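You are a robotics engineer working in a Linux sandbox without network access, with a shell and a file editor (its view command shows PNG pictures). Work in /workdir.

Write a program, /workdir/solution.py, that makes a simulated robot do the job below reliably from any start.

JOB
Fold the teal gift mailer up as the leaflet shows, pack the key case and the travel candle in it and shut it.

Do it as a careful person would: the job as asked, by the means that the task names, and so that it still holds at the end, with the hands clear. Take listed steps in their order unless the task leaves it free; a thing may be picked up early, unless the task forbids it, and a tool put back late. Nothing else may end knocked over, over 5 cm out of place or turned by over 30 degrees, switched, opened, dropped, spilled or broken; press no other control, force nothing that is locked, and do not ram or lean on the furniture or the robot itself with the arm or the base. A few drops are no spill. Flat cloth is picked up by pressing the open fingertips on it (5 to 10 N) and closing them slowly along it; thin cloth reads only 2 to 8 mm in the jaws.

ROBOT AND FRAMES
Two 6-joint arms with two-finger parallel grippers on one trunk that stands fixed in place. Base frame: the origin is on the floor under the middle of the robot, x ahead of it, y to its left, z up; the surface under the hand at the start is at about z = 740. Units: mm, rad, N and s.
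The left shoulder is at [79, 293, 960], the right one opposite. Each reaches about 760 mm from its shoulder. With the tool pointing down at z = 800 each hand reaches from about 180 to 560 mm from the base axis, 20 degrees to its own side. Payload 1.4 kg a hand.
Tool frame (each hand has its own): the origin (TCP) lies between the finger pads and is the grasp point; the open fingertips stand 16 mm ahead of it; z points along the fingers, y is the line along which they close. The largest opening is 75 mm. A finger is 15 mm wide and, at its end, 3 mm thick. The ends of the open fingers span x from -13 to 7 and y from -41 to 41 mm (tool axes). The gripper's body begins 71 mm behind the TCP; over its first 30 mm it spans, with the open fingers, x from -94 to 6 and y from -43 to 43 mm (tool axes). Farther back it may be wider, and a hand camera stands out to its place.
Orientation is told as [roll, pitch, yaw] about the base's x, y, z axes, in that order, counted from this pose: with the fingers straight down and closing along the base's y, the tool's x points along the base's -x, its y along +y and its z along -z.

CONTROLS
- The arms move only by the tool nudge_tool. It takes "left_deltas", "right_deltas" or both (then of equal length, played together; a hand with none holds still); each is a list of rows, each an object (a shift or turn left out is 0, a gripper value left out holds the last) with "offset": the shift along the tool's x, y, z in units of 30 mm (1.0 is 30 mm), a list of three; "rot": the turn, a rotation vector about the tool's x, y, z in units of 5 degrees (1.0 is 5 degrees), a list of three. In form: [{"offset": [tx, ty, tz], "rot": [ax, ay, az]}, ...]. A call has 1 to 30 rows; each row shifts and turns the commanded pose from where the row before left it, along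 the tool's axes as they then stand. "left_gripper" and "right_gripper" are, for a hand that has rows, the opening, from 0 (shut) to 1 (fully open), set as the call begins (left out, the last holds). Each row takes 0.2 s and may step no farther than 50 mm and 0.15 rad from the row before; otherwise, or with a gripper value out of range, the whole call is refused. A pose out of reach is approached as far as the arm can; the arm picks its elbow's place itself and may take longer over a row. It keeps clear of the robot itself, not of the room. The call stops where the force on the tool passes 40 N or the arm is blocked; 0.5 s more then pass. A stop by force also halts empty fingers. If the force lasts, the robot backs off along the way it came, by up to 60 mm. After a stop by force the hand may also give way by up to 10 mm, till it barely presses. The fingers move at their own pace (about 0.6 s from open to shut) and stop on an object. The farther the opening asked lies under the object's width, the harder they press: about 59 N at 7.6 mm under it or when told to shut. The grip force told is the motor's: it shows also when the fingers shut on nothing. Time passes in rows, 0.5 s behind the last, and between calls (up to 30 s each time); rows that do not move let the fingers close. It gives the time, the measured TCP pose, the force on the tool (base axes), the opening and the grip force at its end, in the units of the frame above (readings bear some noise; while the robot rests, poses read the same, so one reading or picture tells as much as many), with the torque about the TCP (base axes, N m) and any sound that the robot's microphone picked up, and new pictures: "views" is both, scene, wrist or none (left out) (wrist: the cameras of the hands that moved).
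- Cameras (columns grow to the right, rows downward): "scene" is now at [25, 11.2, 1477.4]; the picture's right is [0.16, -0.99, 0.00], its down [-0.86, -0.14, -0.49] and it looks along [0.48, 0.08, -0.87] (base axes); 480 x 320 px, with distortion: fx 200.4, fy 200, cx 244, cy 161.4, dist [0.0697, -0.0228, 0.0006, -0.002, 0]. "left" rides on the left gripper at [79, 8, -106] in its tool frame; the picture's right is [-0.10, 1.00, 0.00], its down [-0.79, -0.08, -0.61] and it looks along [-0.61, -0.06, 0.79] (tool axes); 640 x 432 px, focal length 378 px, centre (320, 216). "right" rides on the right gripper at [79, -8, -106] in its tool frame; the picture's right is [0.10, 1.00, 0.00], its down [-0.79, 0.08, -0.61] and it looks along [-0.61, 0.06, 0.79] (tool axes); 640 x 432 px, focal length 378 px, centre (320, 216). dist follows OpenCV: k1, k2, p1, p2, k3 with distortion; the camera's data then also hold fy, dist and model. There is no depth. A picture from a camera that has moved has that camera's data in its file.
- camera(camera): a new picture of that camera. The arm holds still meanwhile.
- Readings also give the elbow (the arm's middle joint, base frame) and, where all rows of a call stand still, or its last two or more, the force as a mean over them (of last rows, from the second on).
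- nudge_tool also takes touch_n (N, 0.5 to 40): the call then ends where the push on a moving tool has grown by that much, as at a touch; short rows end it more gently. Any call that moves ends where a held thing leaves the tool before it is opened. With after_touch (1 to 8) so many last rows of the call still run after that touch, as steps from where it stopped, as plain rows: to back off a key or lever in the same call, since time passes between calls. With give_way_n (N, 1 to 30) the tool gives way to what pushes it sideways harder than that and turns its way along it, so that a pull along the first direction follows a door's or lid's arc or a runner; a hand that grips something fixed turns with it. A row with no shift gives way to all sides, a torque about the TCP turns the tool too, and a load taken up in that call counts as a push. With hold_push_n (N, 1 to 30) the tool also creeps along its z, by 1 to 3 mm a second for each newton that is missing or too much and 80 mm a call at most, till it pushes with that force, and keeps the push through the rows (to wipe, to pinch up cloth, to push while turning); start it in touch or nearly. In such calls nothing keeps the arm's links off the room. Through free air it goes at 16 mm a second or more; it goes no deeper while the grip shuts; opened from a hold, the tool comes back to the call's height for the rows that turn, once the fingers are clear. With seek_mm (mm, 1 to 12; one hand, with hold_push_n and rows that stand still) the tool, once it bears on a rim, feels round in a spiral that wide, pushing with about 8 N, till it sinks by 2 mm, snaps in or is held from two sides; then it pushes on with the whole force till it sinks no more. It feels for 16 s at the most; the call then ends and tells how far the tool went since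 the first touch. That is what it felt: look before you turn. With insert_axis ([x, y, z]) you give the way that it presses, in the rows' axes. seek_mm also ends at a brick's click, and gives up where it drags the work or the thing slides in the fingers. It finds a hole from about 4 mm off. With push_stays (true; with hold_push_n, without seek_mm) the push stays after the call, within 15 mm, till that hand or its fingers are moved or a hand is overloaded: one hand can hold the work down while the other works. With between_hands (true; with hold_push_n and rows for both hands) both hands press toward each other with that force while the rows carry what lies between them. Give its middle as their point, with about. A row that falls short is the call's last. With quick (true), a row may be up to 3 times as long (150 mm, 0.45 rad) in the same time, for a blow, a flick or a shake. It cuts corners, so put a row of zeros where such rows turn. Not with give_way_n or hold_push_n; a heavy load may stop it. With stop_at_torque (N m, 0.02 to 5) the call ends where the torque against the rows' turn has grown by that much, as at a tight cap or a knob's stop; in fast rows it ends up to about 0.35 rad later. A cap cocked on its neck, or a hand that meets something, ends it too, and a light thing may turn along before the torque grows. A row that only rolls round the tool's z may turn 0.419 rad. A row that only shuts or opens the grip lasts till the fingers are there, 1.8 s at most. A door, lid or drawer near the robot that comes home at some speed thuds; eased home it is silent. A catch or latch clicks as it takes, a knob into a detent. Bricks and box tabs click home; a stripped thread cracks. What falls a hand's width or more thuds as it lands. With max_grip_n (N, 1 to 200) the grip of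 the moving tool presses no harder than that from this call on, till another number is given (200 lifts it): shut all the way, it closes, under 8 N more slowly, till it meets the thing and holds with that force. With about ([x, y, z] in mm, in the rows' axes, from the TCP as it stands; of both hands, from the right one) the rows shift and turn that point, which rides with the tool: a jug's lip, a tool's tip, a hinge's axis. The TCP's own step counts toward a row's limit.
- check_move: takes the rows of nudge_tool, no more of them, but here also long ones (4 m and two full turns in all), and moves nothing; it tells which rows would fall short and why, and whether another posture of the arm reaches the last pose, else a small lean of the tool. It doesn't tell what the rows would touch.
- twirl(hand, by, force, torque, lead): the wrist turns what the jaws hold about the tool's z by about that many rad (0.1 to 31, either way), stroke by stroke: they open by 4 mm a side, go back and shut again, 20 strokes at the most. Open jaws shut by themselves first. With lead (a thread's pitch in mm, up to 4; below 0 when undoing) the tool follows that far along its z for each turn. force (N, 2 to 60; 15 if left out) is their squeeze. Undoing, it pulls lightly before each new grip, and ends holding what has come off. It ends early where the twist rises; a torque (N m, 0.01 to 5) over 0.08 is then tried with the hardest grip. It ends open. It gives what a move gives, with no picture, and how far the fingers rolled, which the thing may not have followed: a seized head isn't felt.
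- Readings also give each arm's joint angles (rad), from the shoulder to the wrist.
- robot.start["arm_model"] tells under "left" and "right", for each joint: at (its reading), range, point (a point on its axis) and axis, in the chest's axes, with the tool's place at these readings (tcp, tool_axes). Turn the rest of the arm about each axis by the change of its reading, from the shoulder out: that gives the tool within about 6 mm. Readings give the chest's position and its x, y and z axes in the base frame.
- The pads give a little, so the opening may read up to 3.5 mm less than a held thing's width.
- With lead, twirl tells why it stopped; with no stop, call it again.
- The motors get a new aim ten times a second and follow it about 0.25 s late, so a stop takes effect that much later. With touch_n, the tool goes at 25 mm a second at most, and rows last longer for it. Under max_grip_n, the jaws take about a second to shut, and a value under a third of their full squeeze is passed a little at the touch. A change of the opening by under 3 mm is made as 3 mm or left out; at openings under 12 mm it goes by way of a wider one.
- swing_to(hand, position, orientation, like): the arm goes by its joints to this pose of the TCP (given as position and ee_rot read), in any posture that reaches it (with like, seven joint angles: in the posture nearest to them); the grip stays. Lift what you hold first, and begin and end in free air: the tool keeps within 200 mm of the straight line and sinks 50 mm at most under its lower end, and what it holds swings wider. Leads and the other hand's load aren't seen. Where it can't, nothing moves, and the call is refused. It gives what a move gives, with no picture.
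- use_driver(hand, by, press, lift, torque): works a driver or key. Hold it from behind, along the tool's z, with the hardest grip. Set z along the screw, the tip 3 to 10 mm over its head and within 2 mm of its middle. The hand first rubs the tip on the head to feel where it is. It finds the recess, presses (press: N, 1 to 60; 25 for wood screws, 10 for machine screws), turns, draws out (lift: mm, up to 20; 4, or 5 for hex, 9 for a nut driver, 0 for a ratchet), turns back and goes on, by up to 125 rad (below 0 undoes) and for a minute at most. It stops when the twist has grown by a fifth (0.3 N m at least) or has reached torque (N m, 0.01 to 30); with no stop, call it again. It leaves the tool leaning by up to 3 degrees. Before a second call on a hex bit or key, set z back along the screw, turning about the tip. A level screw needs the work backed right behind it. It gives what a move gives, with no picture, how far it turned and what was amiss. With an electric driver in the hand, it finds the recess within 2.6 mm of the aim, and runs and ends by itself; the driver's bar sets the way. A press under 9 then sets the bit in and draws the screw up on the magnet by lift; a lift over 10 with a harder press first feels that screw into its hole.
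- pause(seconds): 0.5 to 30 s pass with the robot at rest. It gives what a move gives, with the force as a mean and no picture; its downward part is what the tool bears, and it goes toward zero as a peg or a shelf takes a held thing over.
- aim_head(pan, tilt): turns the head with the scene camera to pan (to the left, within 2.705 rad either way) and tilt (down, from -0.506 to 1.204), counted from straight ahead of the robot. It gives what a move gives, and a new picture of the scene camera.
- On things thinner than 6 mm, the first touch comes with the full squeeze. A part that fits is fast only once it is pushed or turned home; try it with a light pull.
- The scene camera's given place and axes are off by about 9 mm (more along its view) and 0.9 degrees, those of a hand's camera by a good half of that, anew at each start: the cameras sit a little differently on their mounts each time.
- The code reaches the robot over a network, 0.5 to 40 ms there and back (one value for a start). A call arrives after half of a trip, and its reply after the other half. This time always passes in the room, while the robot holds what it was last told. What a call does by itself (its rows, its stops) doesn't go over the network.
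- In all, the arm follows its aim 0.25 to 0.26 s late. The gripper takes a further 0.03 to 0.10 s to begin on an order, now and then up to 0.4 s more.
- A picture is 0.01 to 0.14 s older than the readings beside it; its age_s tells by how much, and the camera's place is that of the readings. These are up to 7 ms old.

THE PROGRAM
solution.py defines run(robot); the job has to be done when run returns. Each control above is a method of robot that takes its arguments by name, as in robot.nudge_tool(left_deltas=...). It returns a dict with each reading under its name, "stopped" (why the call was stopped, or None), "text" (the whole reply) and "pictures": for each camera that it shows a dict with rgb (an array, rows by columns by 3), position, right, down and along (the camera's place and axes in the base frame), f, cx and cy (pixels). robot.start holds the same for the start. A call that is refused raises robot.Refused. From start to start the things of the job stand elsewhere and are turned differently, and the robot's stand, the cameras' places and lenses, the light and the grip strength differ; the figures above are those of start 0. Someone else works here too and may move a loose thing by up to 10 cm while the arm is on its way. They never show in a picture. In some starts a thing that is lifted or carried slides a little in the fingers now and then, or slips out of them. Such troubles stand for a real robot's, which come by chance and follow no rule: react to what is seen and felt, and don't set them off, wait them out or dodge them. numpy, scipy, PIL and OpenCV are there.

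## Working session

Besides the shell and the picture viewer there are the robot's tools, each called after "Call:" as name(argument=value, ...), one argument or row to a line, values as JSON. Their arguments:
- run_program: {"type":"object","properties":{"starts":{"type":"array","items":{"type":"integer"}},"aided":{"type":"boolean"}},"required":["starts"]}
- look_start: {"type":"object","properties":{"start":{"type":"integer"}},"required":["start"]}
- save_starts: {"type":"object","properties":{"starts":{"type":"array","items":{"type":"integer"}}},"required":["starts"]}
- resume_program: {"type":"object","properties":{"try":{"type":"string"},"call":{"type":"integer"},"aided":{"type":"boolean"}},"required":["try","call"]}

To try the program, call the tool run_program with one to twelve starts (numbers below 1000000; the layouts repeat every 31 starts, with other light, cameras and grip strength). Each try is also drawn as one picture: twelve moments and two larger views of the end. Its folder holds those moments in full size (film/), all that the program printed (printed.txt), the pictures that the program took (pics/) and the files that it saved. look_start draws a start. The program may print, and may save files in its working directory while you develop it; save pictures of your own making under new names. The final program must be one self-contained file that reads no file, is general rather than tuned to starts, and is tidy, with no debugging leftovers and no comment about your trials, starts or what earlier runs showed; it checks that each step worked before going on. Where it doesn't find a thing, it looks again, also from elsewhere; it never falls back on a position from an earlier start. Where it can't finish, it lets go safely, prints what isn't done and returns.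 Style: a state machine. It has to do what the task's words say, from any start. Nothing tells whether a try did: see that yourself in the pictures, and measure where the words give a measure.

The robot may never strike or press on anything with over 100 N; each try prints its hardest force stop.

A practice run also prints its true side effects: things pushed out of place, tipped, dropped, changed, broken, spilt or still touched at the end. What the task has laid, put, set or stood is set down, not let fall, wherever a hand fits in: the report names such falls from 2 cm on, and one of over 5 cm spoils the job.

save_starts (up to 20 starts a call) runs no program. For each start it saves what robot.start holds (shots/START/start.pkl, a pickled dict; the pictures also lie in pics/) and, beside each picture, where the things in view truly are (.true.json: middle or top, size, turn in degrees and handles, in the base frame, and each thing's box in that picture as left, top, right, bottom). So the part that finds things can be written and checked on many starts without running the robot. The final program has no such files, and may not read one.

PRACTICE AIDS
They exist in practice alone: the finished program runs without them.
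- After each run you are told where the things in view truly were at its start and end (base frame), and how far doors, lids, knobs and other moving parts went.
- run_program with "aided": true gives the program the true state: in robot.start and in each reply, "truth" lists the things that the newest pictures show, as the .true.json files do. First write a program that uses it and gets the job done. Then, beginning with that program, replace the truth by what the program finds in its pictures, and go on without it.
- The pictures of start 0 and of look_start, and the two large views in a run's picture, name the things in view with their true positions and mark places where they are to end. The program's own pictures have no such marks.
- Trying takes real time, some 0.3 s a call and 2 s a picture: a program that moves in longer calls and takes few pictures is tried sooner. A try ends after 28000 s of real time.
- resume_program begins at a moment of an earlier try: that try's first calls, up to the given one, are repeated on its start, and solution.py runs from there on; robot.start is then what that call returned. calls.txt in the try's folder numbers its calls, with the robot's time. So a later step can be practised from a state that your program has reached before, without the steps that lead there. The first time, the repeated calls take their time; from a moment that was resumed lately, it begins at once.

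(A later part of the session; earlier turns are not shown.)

```bash
cd /workdir && sed -n 1,260p dev/lib_job.py
```

```text
# ---------------------------------------------------------------- folding and packing

WING_OVER = 172     # folded card springs back, so wings and ears are folded well past their places
EAR_OVER = 143
BEAK = 38           # the opening with which the fingers span lid and tuck flap


def crease_moment(angle, length):
    """About what it takes to fold a fresh crease this far, in N mm."""
    return length * np.interp(angle, (0, 20, 40, 90, 135), (0, 1.3, 1.7, 1.2, 0.9))


def tangent(angle, size):
    """A push along a rising fold's way, as (u, w, z)."""
    return (0, *polar(size, angle + 90))


def lid_faces(lid, tuck):
    """Where two fingertips lie on the outer faces of lid and tuck flap, as (u, z)."""
    crease = vec(51.5, 60.2) + polar(99.9, 90 + lid)
    on_tuck = polar(np.interp(tuck, (108, 124), (40, 43)), 90 + lid + tuck) + polar(1.3, lid + tuck)
    return crease - polar(24, 90 + lid) + polar(1.3, lid), crease + on_tuck


class Job(Layout):
    """The moves that fold the mailer, pack it and shut it."""

    # ------------------------------------------------------------ looking and common moves

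    def fit_box(self, view, loose):
        """Fits the mailer's place and the angles of the loose creases to a picture. False if it doesn't fit."""
        shape = Shape(self.place, self.angles)
        for search in (True, True) if loose else (False, True, True):
            shape = coarse_fit(view, shape, loose) if search else shape
            fitted, quality = fine_fit(view, shape, loose)
            self.trace('fit', fitted.place, quality, *('%.0f' % fitted.angles[name] for name in loose))
            if quality > 0.68:
                self.place = fitted.place
                self.angles.update({name: fitted.angles[name] for name in loose})
                return True
        return False

    def look_over(self, *loose):
        """Looks at the mailer while no hand holds it."""
        expect(any(self.fit_box(view, loose) for view in self.viewpoints()), 'the mailer is not to be made out')
        if 'lid' in loose:
            self.play(self.right.path(75).over(self.site(self.right).goal(-55, 270, 135, -76, 50), 150))
            angles, share = lid_from_side(self.body.look(self.right), Shape(self.place, self.angles))
            self.trace('side view', angles, share)
            expect(share > 0.7, 'the mailer is not to be made out from the side')
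            self.angles.update(angles)

    def confirm(self, within=8):
        """Looks whether the mailer still lies where the hands expect it."""
        before = self.place
        expect(self.fit_box(self.body.look(), ()) and apart(before, self.place) < within, 'the mailer has moved')

    def site(self, arm):
        """The arm's frame at the middle of the floor, square to the mailer."""
        return Site(arm, self.place, wrap(self.place[2], 90))

    def lid_arm(self):
        """The arm on the lid's side while the lid points sideways."""
        return self.left if abs(wrap(self.place[2])) < 90 else self.right

    def on_panel(self, site, name, x, y, off=0.0, angles=()):
        """A point off a panel's outer face and the way into that face, both in the site's frame.
        x (counted to the panel's own side) and y tell where it lies in the flat blank."""
        (origin, axes), (R, t) = box_frame(self.place), panel_frames({**self.angles, **dict(angles)})[name]
        point = R @ vec(x * (name[1] if isinstance(name, tuple) else 1), y, -off) + t
        return site.of(origin + axes @ point), axes @ R[:, 2] @ site.axes

    def press(self, path, u, w, *turned, clear=12, force=20):
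        """Adds to the path: comes down on the card from above and holds it."""
        site = self.site(path.arm)
        return path.to(site.goal(u, w, clear, *turned)).to(site.goal(u, w, 3, *turned), step=6).push((0, 0, -force))

    def lift_off(self, arm, height=12):
        return arm.path().push(NO_PUSH).shift((0, 0, height), step=12)

    def hold_floor(self, holder):
        """Holds the mailer down by its floor, after a last look at where it lies."""
        site = self.site(holder)
        self.play(holder.path(0).over(site.goal(-8, 24, 80, 0, 24, 10), 95))
        self.confirm()
        self.play(self.press(holder.path(), -8, 24, 0, 24, 10, force=14))

    def stand_by(self, arm, height=110):
        """The path that takes a hand up and out to its own side."""
        return arm.path().push(NO_PUSH).over(self.site(arm).goal(-50, 220, 130, 0, 20, 10), height)

    def hands_off(self):
        self.play(*(self.stand_by(arm) for arm in self.arms))
        for arm in self.arms:
            self.attempt(self.body.renew_aim, arm)

    def over_edge(self, path, u, edge, opening):
        """Adds to the path: brings the outer finger just beyond the flat card's edge."""
        high, low = (self.site(path.arm).goal(u, edge + 5, z, -14, 0, 12, (-6.7, opening / 2)) for z in (25, 5))
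        return path.to(high).to(low, step=10)

    def get_under(self, arm, u, edge, opening, push):
        """Brings the outer finger under the flat card's edge. One corner of the fingertip pushes on the edge
        and lifts it by friction; the hand then rocks about that corner till the other one is underneath."""
        site, corner = self.site(arm), (-6.7, opening / 2)
        self.body.settle(arm)
        path = arm.path().to(site.goal(u, edge + 4, 0.5, -14, 0, 12, corner, (0, 0, -2)), step=2)
        path.to(site.goal(u, edge, 0.5, -14, 0, 12, corner, (0, -4, -3)), step=1).push(site.axes @ (0, -push, -3)).wait(2)
        for inward, z, yaw, lean, roll, share in ((0, 10, -14, 0, 12, 1), (0.6, 14, -14, 22, 14, 1),
                                                  (1.4, 16, 8, 22, 30, 0.7), (10, 16, 0, 15, 40, 0.2)):
            path.to(site.goal(u, edge - inward, z, yaw, lean, roll, corner, (0, -push * share, 0)), step=2.5, turn_step=3)
        self.play(path)
        self.trace('under', site.tip(corner))

    # ------------------------------------------------------------ front wall, back wall and ears

    def raise_front(self):
        """Sweeps the front wall up and over. The other hand holds the blank, first far from the crease, then on the floor."""
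        holder = self.lid_arm()
        arm = self.other(holder)
        site, u, opening = self.site(arm), -42, 22
        self.play(self.press(holder.path(0), u, 135, 0, 14, 10, force=25), self.over_edge(arm.path(opening), u, 110, opening))
        self.get_under(arm, u, 110, opening, 8)

        def on_wall(angle, push=0.0):
            w, z = polar(np.interp(angle, (60, 100), (46, 43)), angle) + (51.5, 1.3)
            return site.goal(u, w, z, 0, 15, 42, (0, opening / 2), tangent(angle, push))

        def sweep(start, end):
            return arm.path().to(*(on_wall(a, crease_moment(a, 170) / 46) for a in np.arange(start, end + 1, 8)), step=9)

        self.play(self.press(self.lift_off(holder, 17), u, -8, 0, 14, 25, clear=20), arm.path().to(on_wall(8), step=3))
        self.trace('held')
        self.play(sweep(14, 78).to(on_wall(55), on_wall(28), step=12))
        self.trace('half')
        self.play(self.press(self.lift_off(holder, 8), u, 33, 0, 14, 25))
        self.play(sweep(38, 142))
        self.angles['front'] = 83
        self.trace('over', site.tip((0, opening / 2)))
        self.body.pause(20)
        self.play(arm.path().to(*(on_wall(a) for a in np.linspace(135, 65, 8)), step=9).shift(site.axes @ (0, 15, 40)))
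        self.trace('free')

    def raise_back(self):
        """Sweeps the back wall up and over, with the lid as a lever. The other hand holds the floor, then a side flap."""
        arm = self.lid_arm()
        holder = self.other(arm)
        site, hold, u, opening = self.site(arm), self.site(holder), -30, 40
        self.play(self.lift_off(arm, 30).to(site.goal(u, 262, 30, -14, 0, 12)), holder.path(0).shift((0, 0, 50)))
        self.play(self.press(holder.path().to(hold.goal(u - 15, -4, 88, 0, 32, 8)), u, -6, 0, 26, 5),
                  self.over_edge(arm.path(opening), u, 262.4, opening))
        self.get_under(arm, u, 262.4, opening, 6)

        def on_lid(angle, push=0.0):
            yaw, lean = (np.interp(angle, (80, 140), ends) for ends in ((0, -33), (10, 18)))
            return site.goal(u, *(polar(192, angle) + (51.5, 1.3)), yaw, lean, 45, (0, opening / 2), tangent(angle, push))

        self.play(arm.path().to(on_lid(4), step=4).to(*(on_lid(a, 1.0) for a in np.linspace(8, 70, 12)), step=24)
                  .to(*(on_lid(a) for a in np.linspace(60, 25, 6)), step=30))
        self.trace('up')
        to_flap = self.lift_off(holder).to(hold.goal(u - 30, -6, 68, 0, 26, 5), hold.goal(-120, 0, 70, -45, 20, 0),
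                                           hold.goal(-150, 15, 60, -90, 20, -22))
        self.play(self.press(to_flap, -150, 15, -90, 20, -25))
        self.trace('held')
        self.play(arm.path().to(*(on_lid(a, 1.0) for a in np.linspace(32, 146, 19)), step=24))
        self.angles['back'] = 81
        self.trace('over', site.tip((0, opening / 2)))
        self.body.pause(20)
        self.play(arm.path().to(*(on_lid(a) for a in np.linspace(138, 72, 11)), step=24).shift(site.axes @ (0, 10, 50)))
        self.trace('free')

    def face_front(self):
        """Takes the front wall between the fingers and turns the mailer till that wall faces the robot."""
        arm = self.lid_arm()
        holder = self.other(arm)
        site, hold = self.site(arm), self.site(holder)
        self.play(self.lift_off(holder, 25).to(hold.goal(-170, 60, 110, -60, 14, 0), Site(holder).goal(300, 330, 100, -20)))
        self.play(arm.path(40).to(site.goal(-50, 60, 245, 0, 35, 45), site.goal(-50, -58, 210, 0, 35, 30))
                  .to(site.goal(-30, -58, 80, 0, 25)).to(site.goal(-30, -57, 28, 0, 25), step=14))
        self.play(arm.path(0).to(site.goal(-30, -51.5, 28, 0, 25), step=1.5).wait(4), max_grip_n=20)
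        self.trace('pinched', arm.width)
        expect(arm.width > 1, 'the front wall is not between the fingers')
        way = self.turning_way[np.argmin([apart(self.place, place) for place in self.turning_way]):]
        self.play(arm.path().to(*(Site(arm, place, place[2] - 180).goal(-30, -51.5, 30, 0, 25) for place in way), step=15))
        self.place = vec(*FRONT_ON, -90)
        self.play(arm.path(40).wait(2).shift((0, 0, 70), step=18), max_grip_n=200)
        self.trace('turned')

    def ear_point(self, wall, angle, radius=38.0, height=10.0, off=4.0):
        """A point off the outer face of the ear at this angle, as (u, w, z)."""
        s = 1 if wall == 'back' else -1
        along, across = polar(1, self.angles[wall]), polar(1, self.angles[wall] + 90)
        out, inward = polar(radius, angle) + polar(off, angle - 90)
        u, z = (51.5, 1.3) + along * height + across * inward
        return s * u, 85 + out, z

    def fold_ear(self, arm, wall):
        """Sweeps this wall's ear in with the shut fingertips; the stages tell lean and roll at each angle of the ear."""
        site = self.site(arm)
        stages = np.array({'front': ((-18, 30, 30), (0, 30, 30), (45, 25, 30), (90, 20, 35), (EAR_OVER, 18, 38)),
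                           'back': ((-18, 29, 41), (0, 29, 41), (45, 29, 43), (90, 35, 38), (EAR_OVER, 37, 35))}[wall], float)

        def on_ear(angle, push=0.0):
            lean, roll = (np.interp(angle, stages[:, 0], column) for column in stages[:, 1:].T)
            point = vec(*self.ear_point(wall, angle))
            return site.goal(*point, 0, lean, roll, push=push * unit(self.ear_point(wall, angle + 1) - point))

        start = on_ear(-18)
        self.play(arm.path(0).over((start[0] + site.axes @ (0, 45, 25), *start[1:]), 70).to(start, step=18)
                  .to(*(on_ear(a, crease_moment(a, 53) / 38) for a in np.linspace(-9, EAR_OVER, 16)), step=9))
        self.trace(wall + ' ear over', site.tip())
        self.body.pause(5)
        self.angles[wall + ' ear', -arm.side] = 86
        self.play(arm.path().to(*map(on_ear, np.linspace(EAR_OVER - 12, 60, 6)), step=12).shift(site.axes @ (0, 45, 30)))
        self.trace('free')

    # ------------------------------------------------------------ side walls

    def hold_lid(self, holder):
        """Pinches the lid's edge from the side and stands the back wall upright with it."""
        site, lean = self.site(holder), 62

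        def on_lid(angle, out=0.0, push=0.0):
            u, z = polar(103, angle) + (51.5, 1.3)
            return site.goal(u, 67 + out, z, -90 + 0.12 * out, lean, 90 - angle, push=(0, 0, -push))

        now = self.angles['back']
        self.play(holder.path(60).over(on_lid(now, 100), 100).to(on_lid(now), step=24))
        self.body.settle(holder, within=1.5)
        self.trace('round lid', site.tip(), site.of(holder.goal[0] + TIP * holder.goal[1][:, 2]))
        self.play(holder.path(0).wait(5), max_grip_n=35)
        self.trace('pinched', holder.width)
        expect(holder.width > 1, 'the lid is not between the fingers')
        self.play(holder.path().to(on_lid(91), step=6).to(on_lid(91, 0, 6)))
        self.angles['back'] = 91
        self.trace('lid held', site.tip())

    def nudge_front(self, arm):
        """Pushes the front wall upright, so that its ears leave room for the wall top."""
        site = self.site(arm)
        self.play(arm.path(0).over(site.goal(-90, 50, 48, 0, 25, 10), 110)
                  .to(site.goal(-60, 50, 48, 0, 25, 10), step=6).wait(2))
        self.trace('nudged', site.tip())
        self.play(arm.path().to(site.goal(-76, 50, 48, 0, 25, 10), step=4).shift((-10, 0, 60)))
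        self.angles['front'] = 82
        self.trace('free')

    def on_flap(self, arm, angle, finger, push=0.0, radius=106):
        """The goal with one finger under the side flap (outer wall, top and inner wall as one) at this angle."""
        return self.site(arm).goal(-26, *(polar(radius, angle) + (88.2, 1.3)), 0, 25, 38, (0, finger), tangent(angle, push))

    def raise_side(self, arm):
        """Creases a side flap, so that it stays half raised."""
        site, opening = self.site(arm), 40
        self.play(self.over_edge(arm.path(opening), -26, 210.4, opening))
        self.get_under(arm, -26, 210.4, opening, 6)
        self.play(arm.path().to(self.on_flap(arm, 6, opening / 2), step=4)
                  .to(*(self.on_flap(arm, a, opening / 2, 1.2) for a in np.linspace(12, 80, 10)), step=18))
```

```bash
cd /workdir && sed -n 260,501p dev/lib_job.py
```

```text
                  .to(*(self.on_flap(arm, a, opening / 2, 1.2) for a in np.linspace(12, 80, 10)), step=18))
        self.trace('upright')
        self.play(arm.path().to(*(self.on_flap(arm, a, opening / 2) for a in np.linspace(68, 32, 4)), step=24)
                  .shift(site.axes @ (0, 15, 35)))
        self.angles['outer', -arm.side] = 37
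        self.trace('let go')

    def roll_side(self, arm):
        """The inner finger stands the flap up and rolls its end over into the box, till the outer finger backs the wall."""
        site, opening = self.site(arm), 60
        inner = -opening / 2 - 2.5

        def rolling(angle):
            radius, roll = (np.interp(angle, (90, 180), ends) for ends in ((46, 38), (38, 0)))
            return site.goal(-11, *(polar(radius, angle) + (83, 61)), 0, 30, roll, (0, -opening / 2 - 1), tangent(angle, 3.5))

        self.play(arm.path(opening).over(self.on_flap(arm, 20, inner, 0, 145), 125).to(self.on_flap(arm, 24, inner), step=15))
        self.angles['outer', -arm.side] = 90
        self.play(arm.path().to(*(self.on_flap(arm, a, inner, 1.2) for a in np.linspace(32, 90, 8)), step=16))
        self.trace('upright')
        for angles in (np.linspace(100, 135, 5), np.linspace(145, 180, 5)):
            self.play(arm.path().to(*map(rolling, angles), step=8))
            self.trace('rolled', site.tip((0, -opening / 2)))
        self.angles.update({('top', -arm.side): 90, ('inner', -arm.side): 30})
        self.play(arm.path().to(site.goal(-11, 105, 48, 0, 30, 0, (0, opening / 2), (0, 0, -3)), step=5))
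        self.trace('down', site.tip((0, -opening / 2)))

    def roll_side_again(self, arm):
        """Takes a side that was rolled before, whether it stands or has sprung open, and turns its inner wall into the box."""
        site, rest = self.site(arm), min(self.angles['outer', -arm.side], 50)

        def behind(angle, opening=75, roll=32.0, push=0.0, radius=47):
            w, z = polar(radius, angle) + polar(1.5, angle - 90) + (88.2, 1.3)
            return site.goal(-11, w, z, 0, 30, roll, (0, opening / 2), tangent(angle, push))

        self.play(arm.path(75).over(behind(rest - 20, radius=58), 125).to(behind(rest - 20))
                  .to(*(behind(a, push=2.5) for a in np.linspace(rest, 90, 6)), step=8))
        self.trace('upright again', site.tip((0, 37.5)))
        self.play(arm.path(50).to(behind(90, 50, push=2)).wait(2))
        self.trace('narrowed', site.tip((0, 25)))
        self.play(arm.path().to(behind(90, 50, 0), turn_step=4))
        self.trace('down', site.tip((0, -25)))

    def seat_tab(self, arm):
        """Draws the inner wall against the outer one, stroking it down so that its tab drops into the slot.
        False if a stroke was stopped, which may pull the tab out again."""
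        site = self.site(arm)

        def astride(opening, z, roll=0.0, clear=0.0, push=0.0):
            w = 89.5 + clear + (60 - z) * np.tan(np.radians(roll))
            return site.goal(-10, w, z, 0, 30, -roll, (0, opening / 2), (0, 0, -push))

        for opening, z, push in ((48, 38, 2), (42, 27, 2), (32, 23, 0), (17, 25, -1)):
            self.play(arm.path(opening).to(astride(opening, z, 0, 1.5, push), step=4).wait(1))
            self.trace('closing', site.tip((0, -opening / 2)), arm.width)
        clicks = self.body.clicks
        for roll, push in ((7, -1), (11, 3), (14, 6), (17, 8), (20, 8), (12, 9), (19, 10)):
            smooth = self.attempt(self.play, arm.path().to(astride(17, 25, roll, 0, push), turn_step=1.2))
            self.trace('roll', roll, site.tip((0, -opening / 2)), arm.width)
            if self.body.clicks > clicks or not smooth:
                break
        self.angles.update({('top', -arm.side): 80, ('inner', -arm.side): 99})
        self.play(arm.path(44).to(site.goal(-10, 85, 25, 0, 30, 0)).wait(2).shift((0, 0, 60), step=24))
        self.trace('out')
        return smooth

    def release_lid(self, holder):
        self.play(holder.path(50).push(NO_PUSH), max_grip_n=200)
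        self.trace('open')
        self.play(holder.path().shift(self.site(holder).axes @ (0, 130, 10)))
        self.trace('away')

    def press_side(self, arm, clicks_before):
        """Presses the tab home, with the flat end of the fingers on the wall top: the later it clicks, the harder."""
        site = self.site(arm)
        self.play(arm.path(0).over(site.goal(-8, 83, 69, -90, -3, -12), 85))
        self.body.settle(arm, within=1.5)
        for force in (8, 15, 21, 26):
            last = force > 20 and self.body.clicks > clicks_before
            on_top = site.goal(-8, 83, 62, -90, -3, -12, push=(0, 0, -force))
            if not self.attempt(self.play, arm.path().to(on_top, step=3).wait(1)) or last:
                break
            self.trace('pressed', force, site.tip())
        self.trace('last press', site.tip())
        self.play(self.lift_off(arm, 20))

    # ------------------------------------------------------------ packing

    def put_in(self, arm, item, half):
        """Carries the item low over the table to the box's side, and sets it down in its left (1) or right (-1) half."""
        site = self.site(arm)

        def held(z, w=28 * half * arm.side, push=0.0):
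            return site.goal(3.5 if z < 101 else -16, w, z, 0, PACKING_LEAN, push=(0, 0, -push))

        self.play(arm.path().over(held(CARRY_HEIGHT, 190), CARRY_HEIGHT))
        self.check_hold(arm, item)
        self.confirm()
        self.play(arm.path().to(held(108, 170), held(108), held(100), step=28))
        self.body.settle(arm, within=1.5)
        self.check_hold(arm, item)
        self.trace('over box', site.tip())
        self.play(arm.path().to(held(32), step=12))
        self.body.settle(arm, within=1.5, tries=2)
        self.trace('low', site.tip())
        self.play(arm.path().to(held(9, push=0.5), step=4))
        self.trace('down', site.tip(), arm.width)
        self.check_hold(arm, item)
        if site.tip()[2] > 36:
            self.play(arm.path().to(held(100), step=12).to(held(108), held(108, 190)))
            raise Failure('the %s does not go down into the box' % item.name)
        self.let_go(arm, item.width + 6)
        self.play(arm.path().to(held(70), step=12).to(held(108), held(108, 150)))
        self.trace('packed')

    def filled_area(self):
        """How many square mm of something pale are to be seen in the box."""
        view, (origin, axes) = self.body.look(), box_frame(self.place)
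        grid = plane_grid((0, 0), 72, 2.0, 20.0)[22:-13] @ axes.T + origin
        return 4 * np.sum((view.top_view(view.hue, grid) < 0.15) & (view.top_view(view.grey, grid) > 0.25))

    # ------------------------------------------------------------ the lid

    def hold_wall(self, holder, at):
        """Pinches the finished side wall, slides the box to this place by it and presses it on the table."""
        site = self.site(holder)
        self.play(holder.path(36).over(site.goal(-30, 85, 72, 0, 55, 0), 85).to(site.goal(-15, 85, 49, 0, 55, 0), step=14))
        self.play(holder.path(0).wait(3), max_grip_n=45)
        expect(holder.width > 4, 'the side wall is not between the fingers')
        self.slide_box(holder, at, 15)
        self.trace('wall held', self.site(holder).tip(), holder.width)
        self.confirm(30)

    def slide_box(self, holder, to, push=0.0):
        self.place = vec(*to, -90)
        self.play(holder.path().push(NO_PUSH).to(self.site(holder).goal(-15, 85, 50, 0, 55, 0), step=14).push((0, 0, -push)))

    def release_wall(self, holder):
        self.play(holder.path().push(NO_PUSH))
        self.play(holder.path(36), max_grip_n=200)
        self.play(holder.path().shift(self.site(holder).axes @ (-30, 0, 40)))

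    def fold_tuck(self, arm):
        """Pinches the tuck flap from the side and turns it about its crease."""
        site = self.site(arm)

        def on_tuck(lid, tuck, out=0.0, push=0.0):
            u, z = (51.5, 60.2) + polar(99.9, 90 + lid) + polar(34, 90 + lid + tuck)
            return site.goal(u, 52 + out, z, -90, np.interp(lid + tuck, (0, 80), (72, 86)), -lid - tuck, push=(push, 0, 0))

        now = np.clip(self.angles['lid'] + self.angles['tuck'], 0, 56)
        self.play(arm.path(40).over(on_tuck(0, now, 60), 170).to(on_tuck(0, now), step=20))
        self.play(arm.path(0).wait(3), max_grip_n=45)
        self.trace('tuck held', site.tip(), arm.width)
        for part in np.array_split(np.linspace(now, 110, 16)[1:], 3):
            expect(arm.width > 1, 'the tuck flap is not between the fingers')
            turning = [on_tuck(-a / 11, a, 0, a / 85 + crease_moment(a, 144) / 100) for a in part]
            self.play(arm.path().to(*turning, turn_step=7.5))
            self.trace('tuck over', site.tip(), arm.width)
        self.body.pause(4)
        self.angles.update(lid=0, tuck=56)
        self.play(arm.path().to(*(on_tuck(-10 * (1 - t), 110 - 54 * t) for t in np.linspace(0, 1, 9))))
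        self.play(arm.path(24), max_grip_n=200)
        self.play(arm.path().to(on_tuck(0, 56, 80)))
        self.trace('free')

    def fold_wing(self, arm):
        """Sweeps a wing flat against the lid, first with the flat of the fingers on its edge, then with their tips."""
        site, wing, rest = self.site(arm), ('wing', -arm.side), self.angles['lid']
        # wing, how far the lid gives, fingertips' place on the wing (out, up, off), yaw, lean, roll
        stages = np.array(((-25, 0, 28, 148, 10, -85, 58, 0), (0, 0, 28, 148, 10, -75, 58, 0), (25, 9, 28, 148, 10, -50, 58, 0),
                           (55, 8, 30, 150, 9, -22, 58, 0), (90, 2, 36, 156, 4, -15, 58, 8), (130, -5, 36, 156, 4, -12, 60, 25),
                           (WING_OVER, -9, 36, 156, 4, -10, 62, 32)), float)

        def on_wing(angle, push=0.0):
            lid, out, up, off, *turned = (np.interp(angle, stages[:, 0], column) for column in stages[:, 1:].T)
            point, inward = self.on_panel(site, wing, 76.9 + out, up, off, {wing: angle, 'lid': rest + lid})
            return site.goal(*point, *turned, push=push * inward)

        start = on_wing(-25)
        self.play(arm.path(0).over((start[0] + site.axes @ (0, 50, 10), *start[1:]), 120).to(start, step=25))
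        for angles in np.array_split(np.linspace(-12, WING_OVER, 20), 5):
            self.play(arm.path().to(*(on_wing(a, crease_moment(a, 90) / 42) for a in angles), step=9))
            self.angles[wing] = angles[-1]
        self.body.pause(2)
        self.angles[wing] = 93
        self.play(arm.path().to(*map(on_wing, np.linspace(WING_OVER - 14, 75, 7)), step=12).shift(site.axes @ (-30, 40, 20)))
        self.trace('free')

    def lid_goal(self, arm, point, across, roll, push=(0, 0)):
        """The goal with one fingertip at this (u, z) and the other one beside it, from the box's back to its front."""
        lean = np.interp(roll, (-60, -25), (44, 55))
        return self.site(arm).goal(point[0], 10, point[1], -90, lean, roll, (6.5, across), (push[0], 0, push[1]))

    def tuck_in(self, arm):
        """One finger presses the tuck flap down. Both fingers then take lid and flap between them and draw the flap in
        behind the front wall, while the other hand backs the box."""
        holder = self.other(arm)
        hold = self.site(holder)

        def backing(lid):
            u, w = np.interp(lid, (24, 34), (61, 53.3)), np.interp(lid, (8, 34), (115, 18))
            return hold.goal(u, w, 38, -35, 14, 50, (6.5, 0))

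        lid, tuck = self.angles['lid'], self.angles['tuck']
        over_tuck = self.lid_goal(arm, lid_faces(lid, tuck)[1] + polar(19, 45 + lid + tuck), -27, 18 - lid)
        beside = hold.goal(30, 180, 70, -15, 14, 35)
        self.play(arm.path(54).over(over_tuck, 205),
                  holder.path(0).over(beside, 70).to(backing(0), backing(min(lid, 24)), backing(lid)))
        self.body.settle(arm)
        self.trace('over tuck', self.site(arm).tip((6.5, -27)))
        for give, tuck, roll, push in ((0, tuck, 18, 0), (3, max(tuck, 75), 18, 1), (5, 92, 13, 2.5), (6, 108, 8, 3.5)):
            on_tuck = self.lid_goal(arm, lid_faces(lid + give, tuck)[1], -27, roll - lid, polar(push, lid - 90))
            self.play(arm.path().to(on_tuck, step=5))
            self.angles.update(lid=lid + give, tuck=tuck)
            self.trace('down', lid + give, tuck, self.site(arm).tip((6.5, -27)), lid_faces(lid + give, tuck)[1])
        for lid in np.linspace(min(lid + 8, 56), 68, 7):
            a, b = lid_faces(lid, 123)
            roll, push = max(-60, np.degrees(np.arctan2(b[1] - a[1], a[0] - b[0]))), polar(3.5, lid - 90) - polar(1.8, lid)
            self.play(arm.path(BEAK).to(self.lid_goal(arm, a, BEAK / 2, roll, push), step=5, turn_step=4),
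                      holder.path().to(backing(lid)))
            self.angles.update(lid=lid, tuck=123)
            self.trace('beak', lid, self.site(arm).tip((6.5, BEAK / 2)), a, arm.width, hold.tip((6.5, 0)))
        self.play(arm.path().to(self.lid_goal(arm, lid_faces(71, 0)[0], BEAK / 2, -20, (0, -3.5)), turn_step=5))
        self.angles.update(lid=70, tuck=103)
        self.trace('tuck let go', self.site(arm).tip((6.5, BEAK / 2)))
        self.play(holder.path().to(backing(24), backing(0), beside))

    def press_lid(self, arm):
        """Presses the lid home and keeps it there while its crease sets."""
        def on_lid(lid, push):
            return self.lid_goal(arm, lid_faces(lid, 0)[0], BEAK / 2, np.interp(lid, (70, 85), (-20, 10)), (0, -push))

        if not arm.goal[2].any():
            self.play(arm.path(BEAK).over(on_lid(self.angles['lid'] - 10, 0), 120))
        closing = [on_lid(lid, 3.5) for lid in np.linspace(self.angles['lid'], 90, 4)[1:]]
        self.play(arm.path().to(*closing, on_lid(90, 8), step=4))
        self.angles.update(lid=90, tuck=89)
        self.trace('shut', self.site(arm).tip((6.5, BEAK / 2)))
        self.body.pause(10)
        self.trace('pressed', self.site(arm).tip((6.5, BEAK / 2)))
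        self.play(self.lift_off(arm, 30))
```

```bash
cd /workdir && cat dev/lib_run.py
```

```text
# ---------------------------------------------------------------- the state machine

State = namedtuple('State', 'work visits loose')
STATES = {      # what a state does, how often it may be entered, and which creases may have moved when it has failed
    'survey': State('finding the blank', 4, None),
    'clear_table': State('moving the items out of the way', 9, None),
    'line_up': State('laying the blank straight', 18, None),
    'calibrate': State('measuring the blank', 4, None),
    'front_wall': State('raising the front wall', 4, ['front']),
    'back_wall': State('raising the back wall', 4, ['back']),
    'turn_round': State('turning the mailer', 3, ['back']),
    'left_ears': State('folding in the left ears', 3, ['back', ('back ear', -1), ('front ear', -1)]),
    'right_ears': State('folding in the right ears', 3, ['back', ('back ear', 1), ('front ear', 1)]),
    'right_wall': State('rolling in the right wall', 4, ['back', ('outer', 1), ('inner', 1)]),
    'left_wall': State('rolling in the left wall', 4, ['back', ('outer', -1), ('inner', -1)]),
    'pack': State('packing the candle and the key case', 12, []),
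    'left_wing': State("folding the lid's left wing", 3, [('wing', -1)]),
    'right_wing': State("folding the lid's right wing", 3, [('wing', 1)]),
    'tuck_flap': State('folding the tuck flap', 3, ['lid', 'tuck']),
    'shut': State('shutting the lid', 4, ['lid', 'tuck'])}


class Machine(Job):
    """Each state does its part, checks it and names the state that follows."""

    def __init__(self, robot):
        super().__init__(robot)
        self.clicks_before, self.packed, self.filled = 0, 0, 0.0

    def run(self, state='survey'):
        visits, failed = Counter(), False
        while state != 'done':
            visits[state] += 1
            if visits[state] > STATES[state].visits:
                print('Not done:', '; '.join(STATES[name].work for name in list(STATES)[list(STATES).index(state):]))
                return
            try:
                self.trace('==', state)
                if failed and STATES[state].loose is not None:
                    self.look_over(*STATES[state].loose)
                state, failed = getattr(self, state)(), False
            except self.mishaps as trouble:
                print('%s: %s' % (STATES[state].work, trouble))
                self.trace('FAIL', trouble)
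                failed = True
                self.let_all_go()
        print('The mailer is folded, packed and shut.')

    def let_all_go(self):
        """After a mishap: sets down what is carried and takes the hands away, the one that holds the mailer last."""
        for arm in sorted(self.arms, key=lambda arm: arm not in self.body.moved_last):
            if arm.load:
                self.attempt(self.put_back, arm)
            height = arm.tip()[2] - TABLE
            if height < 225:
                self.attempt(self.let_go, arm, arm.width + (arm.width > 1) * (16 if height < 70 else 75))
                if not self.attempt(self.play, arm.path().shift(vec(0, 0, 15) - 60 * arm.goal[1][:, 2], step=12)):
                    self.attempt(self.play, arm.path().shift((0, 0, 60), step=12))
        for arm in self.arms:
            for at in ((280, 490), (360, 420)):
                if self.attempt(self.play, self.aside(arm, *at)) and self.attempt(self.body.renew_aim, arm):
                    break

    def survey(self):
        self.hands_aside()
        self.body.aim_head(*HEAD)
        self.fit_mounts()
        self.hands_aside()
        self.find_blank()
        self.calibrate_on_blank(LOOKS[:3])
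        self.plan(self.body.look())
        return 'clear_table'

    def clear_table(self):
        views = [self.find(item) for item in self.items]
        for item, view in zip(self.items, views):
            if self.in_the_way(item, view):
                self.set_aside(item, view)
                return 'clear_table'
        return 'line_up'

    def line_up(self):
        self.find_blank()
        if apart(self.place, self.work_place) < 20:
            return 'calibrate'
        self.slide_blank()
        return 'line_up'

    def calibrate(self):
        self.calibrate_on_blank(LOOKS)
        return 'front_wall'

    def front_wall(self):
        self.raise_front()
        self.hands_off()
        self.look_over('front')
        expect(self.angles['front'] > 76, 'the front wall does not stand')
        return 'back_wall'

    def back_wall(self):
        self.raise_back()
        self.hands_off()
        self.look_over('back')
        expect(self.angles['back'] > 72, 'the back wall does not stand')
        return 'turn_round'

    def turn_round(self):
        self.face_front()
        self.hands_off()
        self.look_over('back')
        expect(apart(self.place, vec(*FRONT_ON, -90)) < 35, 'the mailer does not face the robot')
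        return 'left_ears'

    def ears(self, arm):
        names = [(wall + ' ear', -arm.side) for wall in ('back', 'front')]
        self.hold_floor(self.other(arm))
        for wall, name in zip(('back', 'front'), names):
            if self.angles[name] < 55:
                self.fold_ear(arm, wall)
        self.hands_off()
        self.look_over('back', *names)
        expect(all(self.angles[name] > 55 for name in names), 'an ear is not folded in')
        self.angles.update(dict.fromkeys(names, 86.0))

    def left_ears(self):
        self.ears(self.left)
        return 'right_ears'

    def right_ears(self):
        self.ears(self.right)
        return 'right_wall'

    def side_wall(self, arm):
        holder, outer = self.other(arm), ('outer', -arm.side)
        if self.angles[outer] < 20:
            self.hold_floor(holder)
            self.raise_side(arm)
            self.hands_off()
            self.look_over('back', outer)
            expect(self.angles[outer] > 20, 'the side wall has not come up')
        self.hold_lid(holder)
        self.fit_box(self.body.look(), ())
        if arm is self.right:
            self.nudge_front(arm)
        if self.angles[outer] < 80:
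            self.clicks_before = self.body.clicks
        (self.roll_side_again if self.angles['top', -arm.side] > 25 else self.roll_side)(arm)
        smooth = self.seat_tab(arm)
        self.release_lid(holder)
        self.hands_off()
        self.look_over('back', outer)
        expect(smooth and self.angles[outer] > 80, "the side wall's tab is not in its slot")
        self.press_side(arm, self.clicks_before)
        self.hands_off()
        self.look_over('back', outer)
        expect(self.angles[outer] > 80 and self.body.clicks > self.clicks_before, 'the side wall is not locked')
        self.angles.update({outer: 90, ('top', -arm.side): 84, ('inner', -arm.side): 95, 'front': 89, 'back': 89})

    def right_wall(self):
        self.side_wall(self.right)
        return 'left_wall'

    def left_wall(self):
        self.side_wall(self.left)
        self.hands_aside()
        self.look_over(('outer', 1))
        return 'pack' if self.angles['outer', 1] > 80 else 'right_wall'

    def pack(self):
        area = self.filled_area()
        self.trace('filled', area)
        if area > self.filled + 700:
            self.filled, self.packed = area, self.packed + 1
        if self.packed == len(self.items):
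            return 'left_wing'
        item = self.items[self.packed]
        view = self.find(item)
        grasp = self.grasp_for(item, True)
        if grasp:
            self.pick(item, grasp)
            self.put_in(grasp.arm, item, (-1, 1)[self.packed])
        else:
            self.set_aside(item, view)
        self.hands_aside()
        self.look_over()
        return 'pack'

    def wing(self, arm):
        holder, name = self.other(arm), ('wing', -arm.side)
        self.hold_wall(holder, FRONT_ON)
        self.fold_wing(arm)
        self.release_wall(holder)
        self.hands_off()
        self.look_over(name)
        expect(self.angles[name] > 72, 'a wing of the lid is not folded')

    def left_wing(self):
        self.wing(self.left)
        return 'right_wing'

    def right_wing(self):
        self.wing(self.right)
        return 'tuck_flap'

    def tuck_flap(self):
        nearer = 0 if self.leaflet is None else np.clip(520 - self.leaflet[0], 0, 32)
        self.hold_wall(self.right, (475 - nearer, -90 - 2 * nearer))
        self.fold_tuck(self.left)
        self.play(self.stand_by(self.left))
        self.slide_box(self.right, (402, 20))
        self.release_wall(self.right)
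        self.hands_off()
        self.look_over('lid', 'tuck')
        expect(self.angles['tuck'] > 35, 'the tuck flap is not folded')
        return 'shut'

    def shut(self):
        if self.angles['lid'] < 64:
            self.tuck_in(self.left)
        if self.angles['lid'] < 86:
            self.press_lid(self.left)
        self.hands_aside()
        self.look_over('lid')
        self.play(self.aside(self.right))
        expect(self.angles['lid'] > 85, 'the lid is not shut')
        return 'done'
```

```bash
cd /workdir && cat dev/lib_open.py
```

```text
# ---------------------------------------------------------------- finding and laying out

HEAD = (0.0, 1.05)          # pan and tilt
PIVOT = vec(0, 60, 0)       # the blank is turned about this point of it
# Height, yaw, lean and roll of a hand that looks at the blank, and the points by which the blank may be drawn along.
LOOKS = ((130, -50, 5, 0), (70, -20, 15, 20), (70, -90, 0, -10), (90, -70, 25, 10), (60, 0, 5, 35))
PRESS_POINTS = vec(*mirrored([(0, -72), (60, -80), (105, -73), (178, -24), (178, 0), (178, 24), (120, 0), (105, 75),
                              (92, 168), (50, 168), (35, 228)]), (0, 60), (0, 228))
FRONT_ON = (420, 0)         # where the mailer is worked on once its front wall faces the robot
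PACKING_LEAN = 35
CARRY_HEIGHT = 35


def pivot_of(place):
    return place[:2] + (rot_z(place[2]) @ PIVOT)[:2]


def place_with(pivot, yaw):
    return vec(*(pivot - (rot_z(yaw) @ PIVOT)[:2]), yaw)


def on_blank(points, place):
    """Which of these points of the table lie well inside the rim of the flat blank at this place."""
    card = cv2.erode(cv2.dilate(blank_mask(2.0, 250, 0), np.ones((3, 3))), np.ones((7, 7)))
    x, y = np.clip(np.round((points - place[:2]) @ rot_z(place[2])[:2, :2] / 2).astype(int) + 250, 0, 500).T
    return card[y, x] > 0


def apart(a, b):
    """About how far the mailer's rim lies apart at these two places."""
    return np.linalg.norm(a[:2] - b[:2]) + 2.5 * abs(wrap(a[2] - b[2]))


def way_through(*places):
    """Places close together, on straight lines from each of these to the next."""
    return [places[0]] + [place for a, b in zip(places, places[1:]) for place in np.linspace(a, b, int(apart(a, b) / 16) + 2)[1:]]


class Grasp:
    """How an arm takes an item: where the hand's back faces, its lean, and how far along the item its tips lie."""

    def __init__(self, arm, heading, lean, along):
        self.arm, self.heading, self.lean, self.along = arm, heading, lean, along

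    def goal(self, at, height, turned=0.0, push=0.0):
        return Site(self.arm, at, self.heading + turned).goal(self.along, 0, height, 0, self.lean, push=(0, 0, -push))

    def view_of(self, at):
        """A goal from which the hand's camera sees the item: with the hand steep if it reaches that, else drawn back."""
        steep, back = (Site(self.arm, at, self.heading).goal(self.along - 80 * np.tan(np.radians(lean)), 0, 85, 0, lean)
                       for lean in (min(self.lean, 8), self.lean))
        return steep if self.arm.can([steep]) else back


class Layout:
    """Knows where things are, and moves the flat blank and the items about."""

    def __init__(self, robot):
        self.body = Body(robot)
        self.left, self.right = self.arms = self.body.arms
        self.play, self.mishaps = self.body.play, (Failure, robot.Refused, ValueError, cv2.error)
        self.place = self.leaflet = self.work_place = self.turning_way = self.first_pivot = None
        self.angles = dict.fromkeys(CREASES, 0.0)
        self.items = make_items()
        self.series = []

    def attempt(self, action, *args):
        """Whether the action goes through."""
        try:
            action(*args)
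        except self.mishaps as trouble:
            self.trace('attempt', trouble)
            return False
        return True

    def other(self, arm):
        return self.right if arm is self.left else self.left

    def aside(self, arm, ahead=280, out=490):
        """The path that takes a hand out of the scene camera's view of the table."""
        goal = arm.within_reach(Site(arm).goal(ahead, out, 240))
        return arm.path().push(NO_PUSH).over(goal, 170 if self.angles['back'] > 10 else 90)

    def hands_aside(self, *at):
        self.play(*(self.aside(arm, *at) for arm in self.arms))

    def viewpoints(self):
        """Pictures of the table: first as things stand, then with the hands and the head elsewhere."""
        yield self.body.look()
        for pan, ahead, out in ((0, 280, 490), (0.35, 380, 570), (-0.35, 280, 330)):
            self.hands_aside(ahead, out)
            self.body.aim_head(pan, HEAD[1])
            view = self.body.look()
            self.body.aim_head(*HEAD)
            yield view
        self.hands_aside()

    # ------------------------------------------------------------ keeping off the leaflet

    def off_leaflet(self, points):
        """How far these points keep off the leaflet, which leans back."""
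        if self.leaflet is None:
            return np.inf
        corner, axes = box_frame(self.leaflet)
        points = (points - corner) @ axes
        points = points[:, :2] - points[:, 2:] * (np.tan(np.radians(LEAFLET_LEAN)), 0)
        return np.linalg.norm(points - np.clip(points, 0, LEAFLET_FOOT), axis=1).min()

    def clearest(self, ways, margin, **angles):
        """The first of these lists of places along which the mailer keeps this far off the leaflet, or else the best."""
        rim = np.concatenate([RIMS[name][0][::4] @ R.T + t for name, (R, t) in panel_frames({**self.angles, **angles}).items()])
        return max(ways, key=lambda way: min(margin, *(self.off_leaflet(rim @ R.T + p) for p, R in map(box_frame, way))))

    def plan(self, view):
        """Chooses where the blank gets its front and back walls, and along which way it is then turned to the robot."""
        self.leaflet, ahead = find_leaflet(view), max(478, near_edge(view) + 168)
        (start,), end = self.clearest([[vec(ahead, y, 180)] for y in range(-30, -111, -10)], 28), vec(*FRONT_ON, 270)
        stops = [[]] + [[vec(end[0], y, 180), vec(end[0], y, 270)] for y in range(int(start[1]), -221, -15)]
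        self.work_place = start
        self.turning_way = self.clearest([way_through(start, *between, end) for between in stops], 18, front=80, back=75)
        self.first_pivot = self.next_pivot()
        self.trace('plan', self.leaflet, start, self.turning_way[len(self.turning_way) // 2])

    def next_pivot(self):
        """Where the blank's pivot is to go: to the work place, but first to where there is room to turn."""
        miss = wrap(self.work_place[2] - self.place[2])
        pivot, yaws = pivot_of(self.work_place) - (abs(miss) > 60) * vec(25, 10), self.place[2] + np.linspace(0, miss, 25)
        offsets = sorted(np.mgrid[0:31:15, 0:101:20].reshape(2, -1).T, key=np.linalg.norm) if abs(miss) > 8 else [0]
        return pivot_of(self.clearest([[place_with(pivot - offset, yaw) for yaw in yaws] for offset in offsets], 18)[0])

    # ------------------------------------------------------------ the flat blank

    def find_blank(self):
        """Learns where the flat blank lies, and gives the picture that showed it."""
        for view in self.viewpoints():
            place, seen = search_blank(view, (450, -30), 300, np.arange(-180, 180, 5.0))
            place, _ = search_blank(view, place, 12, place[2] + np.arange(-4, 5.0), 2.0)
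            shape, _ = fine_fit(view, Shape(place), ())
            self.trace('blank', shape.place, seen)
            if seen > 0.75 and camera_over_blank(view, shape.place):
                self.place = shape.place
                return view
        raise Failure('the flat blank is not to be seen')

    def fit_mounts(self):
        """Learns how each hand's camera sits, from its fingers against the table."""
        for ahead, out, height in ((380, 330, 150), (360, 430, 110), (400, 250, 110)):
            arms = [arm for arm in self.arms if not arm.mount_fitted]
            if arms:
                self.play(*(arm.path(75).over(Site(arm).goal(ahead, out, height), 100) for arm in arms))
            for arm in arms:
                mount = fit_mount(arm.name, [self.body.look(arm)])
                arm.mount, arm.mount_fitted = mount or arm.mount, bool(mount)
                self.trace('mount', arm.mount[0], arm.mount_fitted)

    def look_goal(self, arm, height, yaw, lean, roll):
        """A goal within reach from which the hand's camera looks as squarely at the blank as it can."""
        p, R, _ = Site(arm).goal(0, 0, height, yaw, lean, roll)
        eye, along = p + R @ arm.mount[0], R @ arm.mount[1][:, 2]
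        best = pivot_of(self.place) - (eye + along * (TABLE - eye[2]) / along[2])[:2]
        best[0] = min(best[0], 430)
        goals = (Site(arm, at).goal(0, 0, height, yaw, lean, roll) for at in np.linspace(best, (380, 200 * arm.side), 12))
        return next((goal for goal in goals if arm.can([goal])), None)

    def calibrate_on_blank(self, looks):
        """Looks at the blank with both hands' cameras, and fits the arms and the scene camera to what they see."""
        before, sightings = self.place, []
        for arm in self.arms:
            for goal in filter(None, (self.look_goal(arm, *look) for look in looks)):
                self.play(arm.path(75).over(goal, 60), self.aside(self.other(arm)))
                view = self.body.look(arm)
                found = camera_over_blank(view, search_blank(view, before, 50, before[2] + np.arange(-12, 13.0, 2))[0])
                sightings += [(view, found)] if found else []
            self.play(self.aside(arm))
        view = self.find_blank()
        head = camera_over_blank(view, self.place)
        counts = [sum(seen.arm is arm for seen, _ in sightings) for arm in self.arms]
        expect(apart(before, self.place) <= 4, 'the blank has been moved')
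        expect(min(counts) >= 2, 'the blank does not show clearly')
        self.series.append((before, sightings))
        places, misfit = calibrate(self.arms, self.series)
        self.trace('calibrated', counts, places[-1], misfit)
        if misfit > 2.5:
            self.series.pop()
            raise Failure('the pictures of the blank do not agree')
        self.place = places[-1]
        origin, axes = box_frame(self.place)
        self.body.correct_head(view, origin + axes @ head[0], axes @ head[1])

    def drawing(self, arm, track):
        """The goals with which a hand presses on the blank and draws it along the track; None if out of reach."""
        pushes = np.c_[2.6 * unit(np.gradient(track, axis=0)) * (1, arm.side), np.full(len(track), -6)]
        options = ([Site(arm, at).goal(0, 0, 3, 0, lean, roll, push=push) for at, push in zip(track, pushes)]
                   for lean in (14, 26, 3, 40, -10) for roll in (12, 28))
        return next((goals for goals in options
                     if min(self.off_leaflet(HAND_CORNERS @ R.T + p) for p, R, _ in goals) > 20 and arm.can(goals[::4])), None)

    def strokes(self):
        """Ways to draw the blank toward the work place, the best first. It takes two hands far apart to turn it."""
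        miss, start = wrap(self.work_place[2] - self.place[2]), pivot_of(self.place)
        shift = self.next_pivot() - start

        def tracks(limit, slip):
            """The press points' tracks that stay on the card, even if the blank falls so many eighths of the way behind."""
            by = np.clip(miss, -limit, limit)
            places = [place_with(start + t * shift, self.place[2] + t * by) for t in np.linspace(0, 1.15, 9)]
            own = np.stack([PRESS_POINTS @ rot_z(place[2])[:2, :2].T + place[:2] for place in places], 1)
            return own[on_blank(own[:, -1], places[8 - slip])]

        for limit, slip in ((50, 2), (30, 2), (30, 0)) if np.linalg.norm(shift) < 70 else ((10, 2), (10, 0)):
            own = tracks(limit, slip)
            span = (own[:, None, :, 1] - own[None, :, :, 1]).min(-1)
            for i, k in zip(*np.unravel_index(np.argsort(-span, None)[:50], span.shape)):
                if span[i, k] > 170:
                    yield {self.left: own[i], self.right: own[k]}
        for track in sorted(tracks(0, 0), key=lambda track: np.linalg.norm(track[0] - start)):
            yield {self.left if track[4, 1] > 0 else self.right: track}

    def slide_blank(self):
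        """Makes the best stroke that the arms reach."""
        for tracks in self.strokes():
            ways = {arm: self.drawing(arm, track) for arm, track in tracks.items()}
            if all(ways.values()):
                self.play(*(arm.path(0).over((way[0][0] + (0, 0, 18), way[0][1], NO_PUSH), 50) for arm, way in ways.items()))
                self.play(*(arm.path().shift((0, 0, -18), step=9).push((0, 0, -6)).to(*way, step=16)
                            for arm, way in ways.items()))
                self.play(*(self.aside(arm, 320, 400) for arm in ways))
                return
        raise Failure('the blank is out of reach')

    # ------------------------------------------------------------ the items

    def find(self, item):
        """Learns where the item lies, and gives the picture that showed it."""
        for view in self.viewpoints():
            others = [other.place for other in self.items if other is not item and other.place is not None]
            place, score = find_item(view, item, (450, 0), 620, others)
            self.trace('item', item.name, place, score)
            if score > 0.5:
                item.place = place
                return view
        raise Failure('the %s is not to be seen' % item.name)

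    def room_needed(self, grid):
        """For each point of the grid, how far it lies outside the room that the mailer and the fingertips need."""
        pivot, step = self.first_pivot, grid[0, 1, 0] - grid[0, 0, 0]
        circles = [(pivot, 245), (pivot_of(self.work_place), 245)] + [(place[:2], 235) for place in self.turning_way]
        needed = np.any([np.linalg.norm(grid - centre, axis=-1) < radius for centre, radius in circles], 0).astype(np.uint8)
        for shift in np.linspace((0, 0), pivot - pivot_of(self.place), 8):
            for *_, outline in PANELS.values():
                corners = outline @ rot_z(self.place[2])[:2, :2].T + self.place[:2] + shift - grid[0, 0]
                cv2.fillPoly(needed, [np.round(corners / step).astype(np.int32)], 1)
        return cv2.distanceTransform(1 - needed, cv2.DIST_L2, 5) * step

    def in_the_way(self, item, view):
        grid = free_table(view)[0]
        nearest = np.linalg.norm(grid - item.place[:2], axis=-1).argmin()
        return self.room_needed(grid).flat[nearest] < item.radius + 12

    def grasp_for(self, item, for_packing):
        """The best way to take the item that the robot allows, or None."""
        headings = np.arange(-180, 180, 10.0) if item.round else wrap(item.place[2] + vec(0, 180))
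        leans = (PACKING_LEAN,) if for_packing else (30, 20, 40, 10, 50, 0, -12, -22)
        shifts = (0,) if for_packing or item.round else (0, 22, -22)
        options = [(abs(heading) / 3 + abs(lean - PACKING_LEAN) + 2 * abs(shift) + 150 * (arm.side * item.place[1] < 0),
                    Grasp(arm, heading, lean, shift + item.grip_at * lean / PACKING_LEAN))
                   for arm in self.arms for heading in headings for lean in leans for shift in shifts]
        for _, grasp in sorted(options, key=lambda option: option[0]):
            goals = [grasp.view_of(item.place), grasp.goal(item.place, 35), grasp.goal(item.place, 6)]
            if grasp.arm.can(goals, 12) and self.body.allows(grasp.arm, goals):
                return grasp
        return None

    def approach(self, item, grasp):
        """Brings the open fingers just over the item, after a close look at where it lies now."""
        arm = grasp.arm
        self.play(arm.path(75).over(grasp.view_of(item.place), 100), self.aside(self.other(arm)))
        place, score = find_item(self.body.look(arm), item, item.place, 50)
        self.trace('close look', item.name, arm.name, grasp.heading, grasp.lean, place, score)
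        expect(score > 0.45 and np.linalg.norm(place[:2] - item.place[:2]) < 22, 'the %s is no longer there' % item.name)
        item.place = place
        grasp.heading += 0 if item.round else wrap(place[2] - grasp.heading, 180)
        self.play(arm.path().to(grasp.goal(place, 32), step=20))
        self.body.settle(arm, within=1.5)

    def pick(self, item, grasp):
        """Takes the item. If it doesn't show clearly between the fingers, the hand first looks again from above."""
        arm = grasp.arm
        self.approach(item, grasp)
        still, score = find_item(self.body.look(arm), item, item.place, 20)
        self.trace('last look', item.name, still, score)
        if score < 0.35 or np.linalg.norm(still[:2] - item.place[:2]) > 12:
            self.approach(item, grasp)
        self.play(arm.path().to(grasp.goal(item.place, 7), step=8))
        expect(arm.tip()[2] < TABLE + 13, 'the fingers have come down on the %s' % item.name)
        self.play(arm.path(0).wait(3), max_grip_n=30)
        self.trace('gripped', arm.tip(), arm.width)
        self.check_hold(arm, item)
        arm.load = item, arm.goal
        self.play(arm.path().shift((0, 0, 11), step=6))
        self.check_hold(arm, item)

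    def check_hold(self, arm, item):
        expect(-6 < arm.width - item.width < 3, 'the %s is not in the hand' % item.name)

    def let_go(self, arm, opening):
        arm.load = None
        self.play(arm.path(opening).push(NO_PUSH).wait(2), max_grip_n=200)

    def put_back(self, arm):
        """Sets what the hand still holds down where it was taken."""
        (item, taken), arm.load = arm.load, None
        if abs(arm.width - item.width) < 6:
            self.play(arm.path().over((taken[0] + (0, 0, 12), *taken[1:]), CARRY_HEIGHT).to(taken, step=4))
            self.let_go(arm, 75)

    def free_spots(self, view, item):
        """Places on the bare table, out of the way, where the item can lie; the best come first."""
        grid, bare = free_table(view)
        bare = cv2.morphologyEx(bare.astype(np.uint8), cv2.MORPH_CLOSE, np.ones((2, 2), np.uint8))
        bare[np.linalg.norm(grid - item.place[:2], axis=-1) < item.radius + 25] = 1
        room = np.minimum(cv2.distanceTransform(bare, cv2.DIST_L2, 5) * 8 - 5, self.room_needed(grid) - 25)
        spots = grid[room > item.radius]
        cost = np.linalg.norm(np.abs(spots) - (400, 380), axis=-1) + 0.5 * np.linalg.norm(spots - item.place[:2], axis=-1)
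        return spots[np.argsort(cost)]

    def set_aside(self, item, view):
        """Carries the item, just over the table, to a free place where it is easy to take."""
        spots, grasp = self.free_spots(view, item), self.grasp_for(item, False)
        expect(grasp, 'the %s is out of reach' % item.name)
        self.pick(item, grasp)
        arm, others = grasp.arm, [other.place[:2] for other in self.items if other is not item and other.place is not None]
        for spot in spots[spots[:, 1] * arm.side > 0][:600:6]:
            track = np.linspace(item.place[:2], spot, 9)
            height = CARRY_HEIGHT if any(np.linalg.norm(track - other, axis=1).min() < 150 for other in others) else 18
            for turned in (-grasp.heading, -grasp.heading / 2, 0):
                way = [grasp.goal(at, height, turned * k / 8) for k, at in enumerate(track)]
                if arm.can(way[2:]) and self.body.allows(arm, way, 0):
                    self.play(arm.path().to(*way, step=24, turn_step=5))
                    self.check_hold(arm, item)
                    self.play(arm.path().to(grasp.goal(spot, 12, turned), step=8).to(grasp.goal(spot, 6, turned, 1), step=3))
                    self.let_go(arm, 75)
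                    self.trace('set aside', spot, turned)
                    self.play(self.aside(arm))
                    return
        raise Failure('there is no free place for the %s' % item.name)
```

```bash
cd /workdir && grep -n "== pack" -A12 runs/089_start42/trace.txt | cut -c1-200 | head -90
```

```text
(no output)
```

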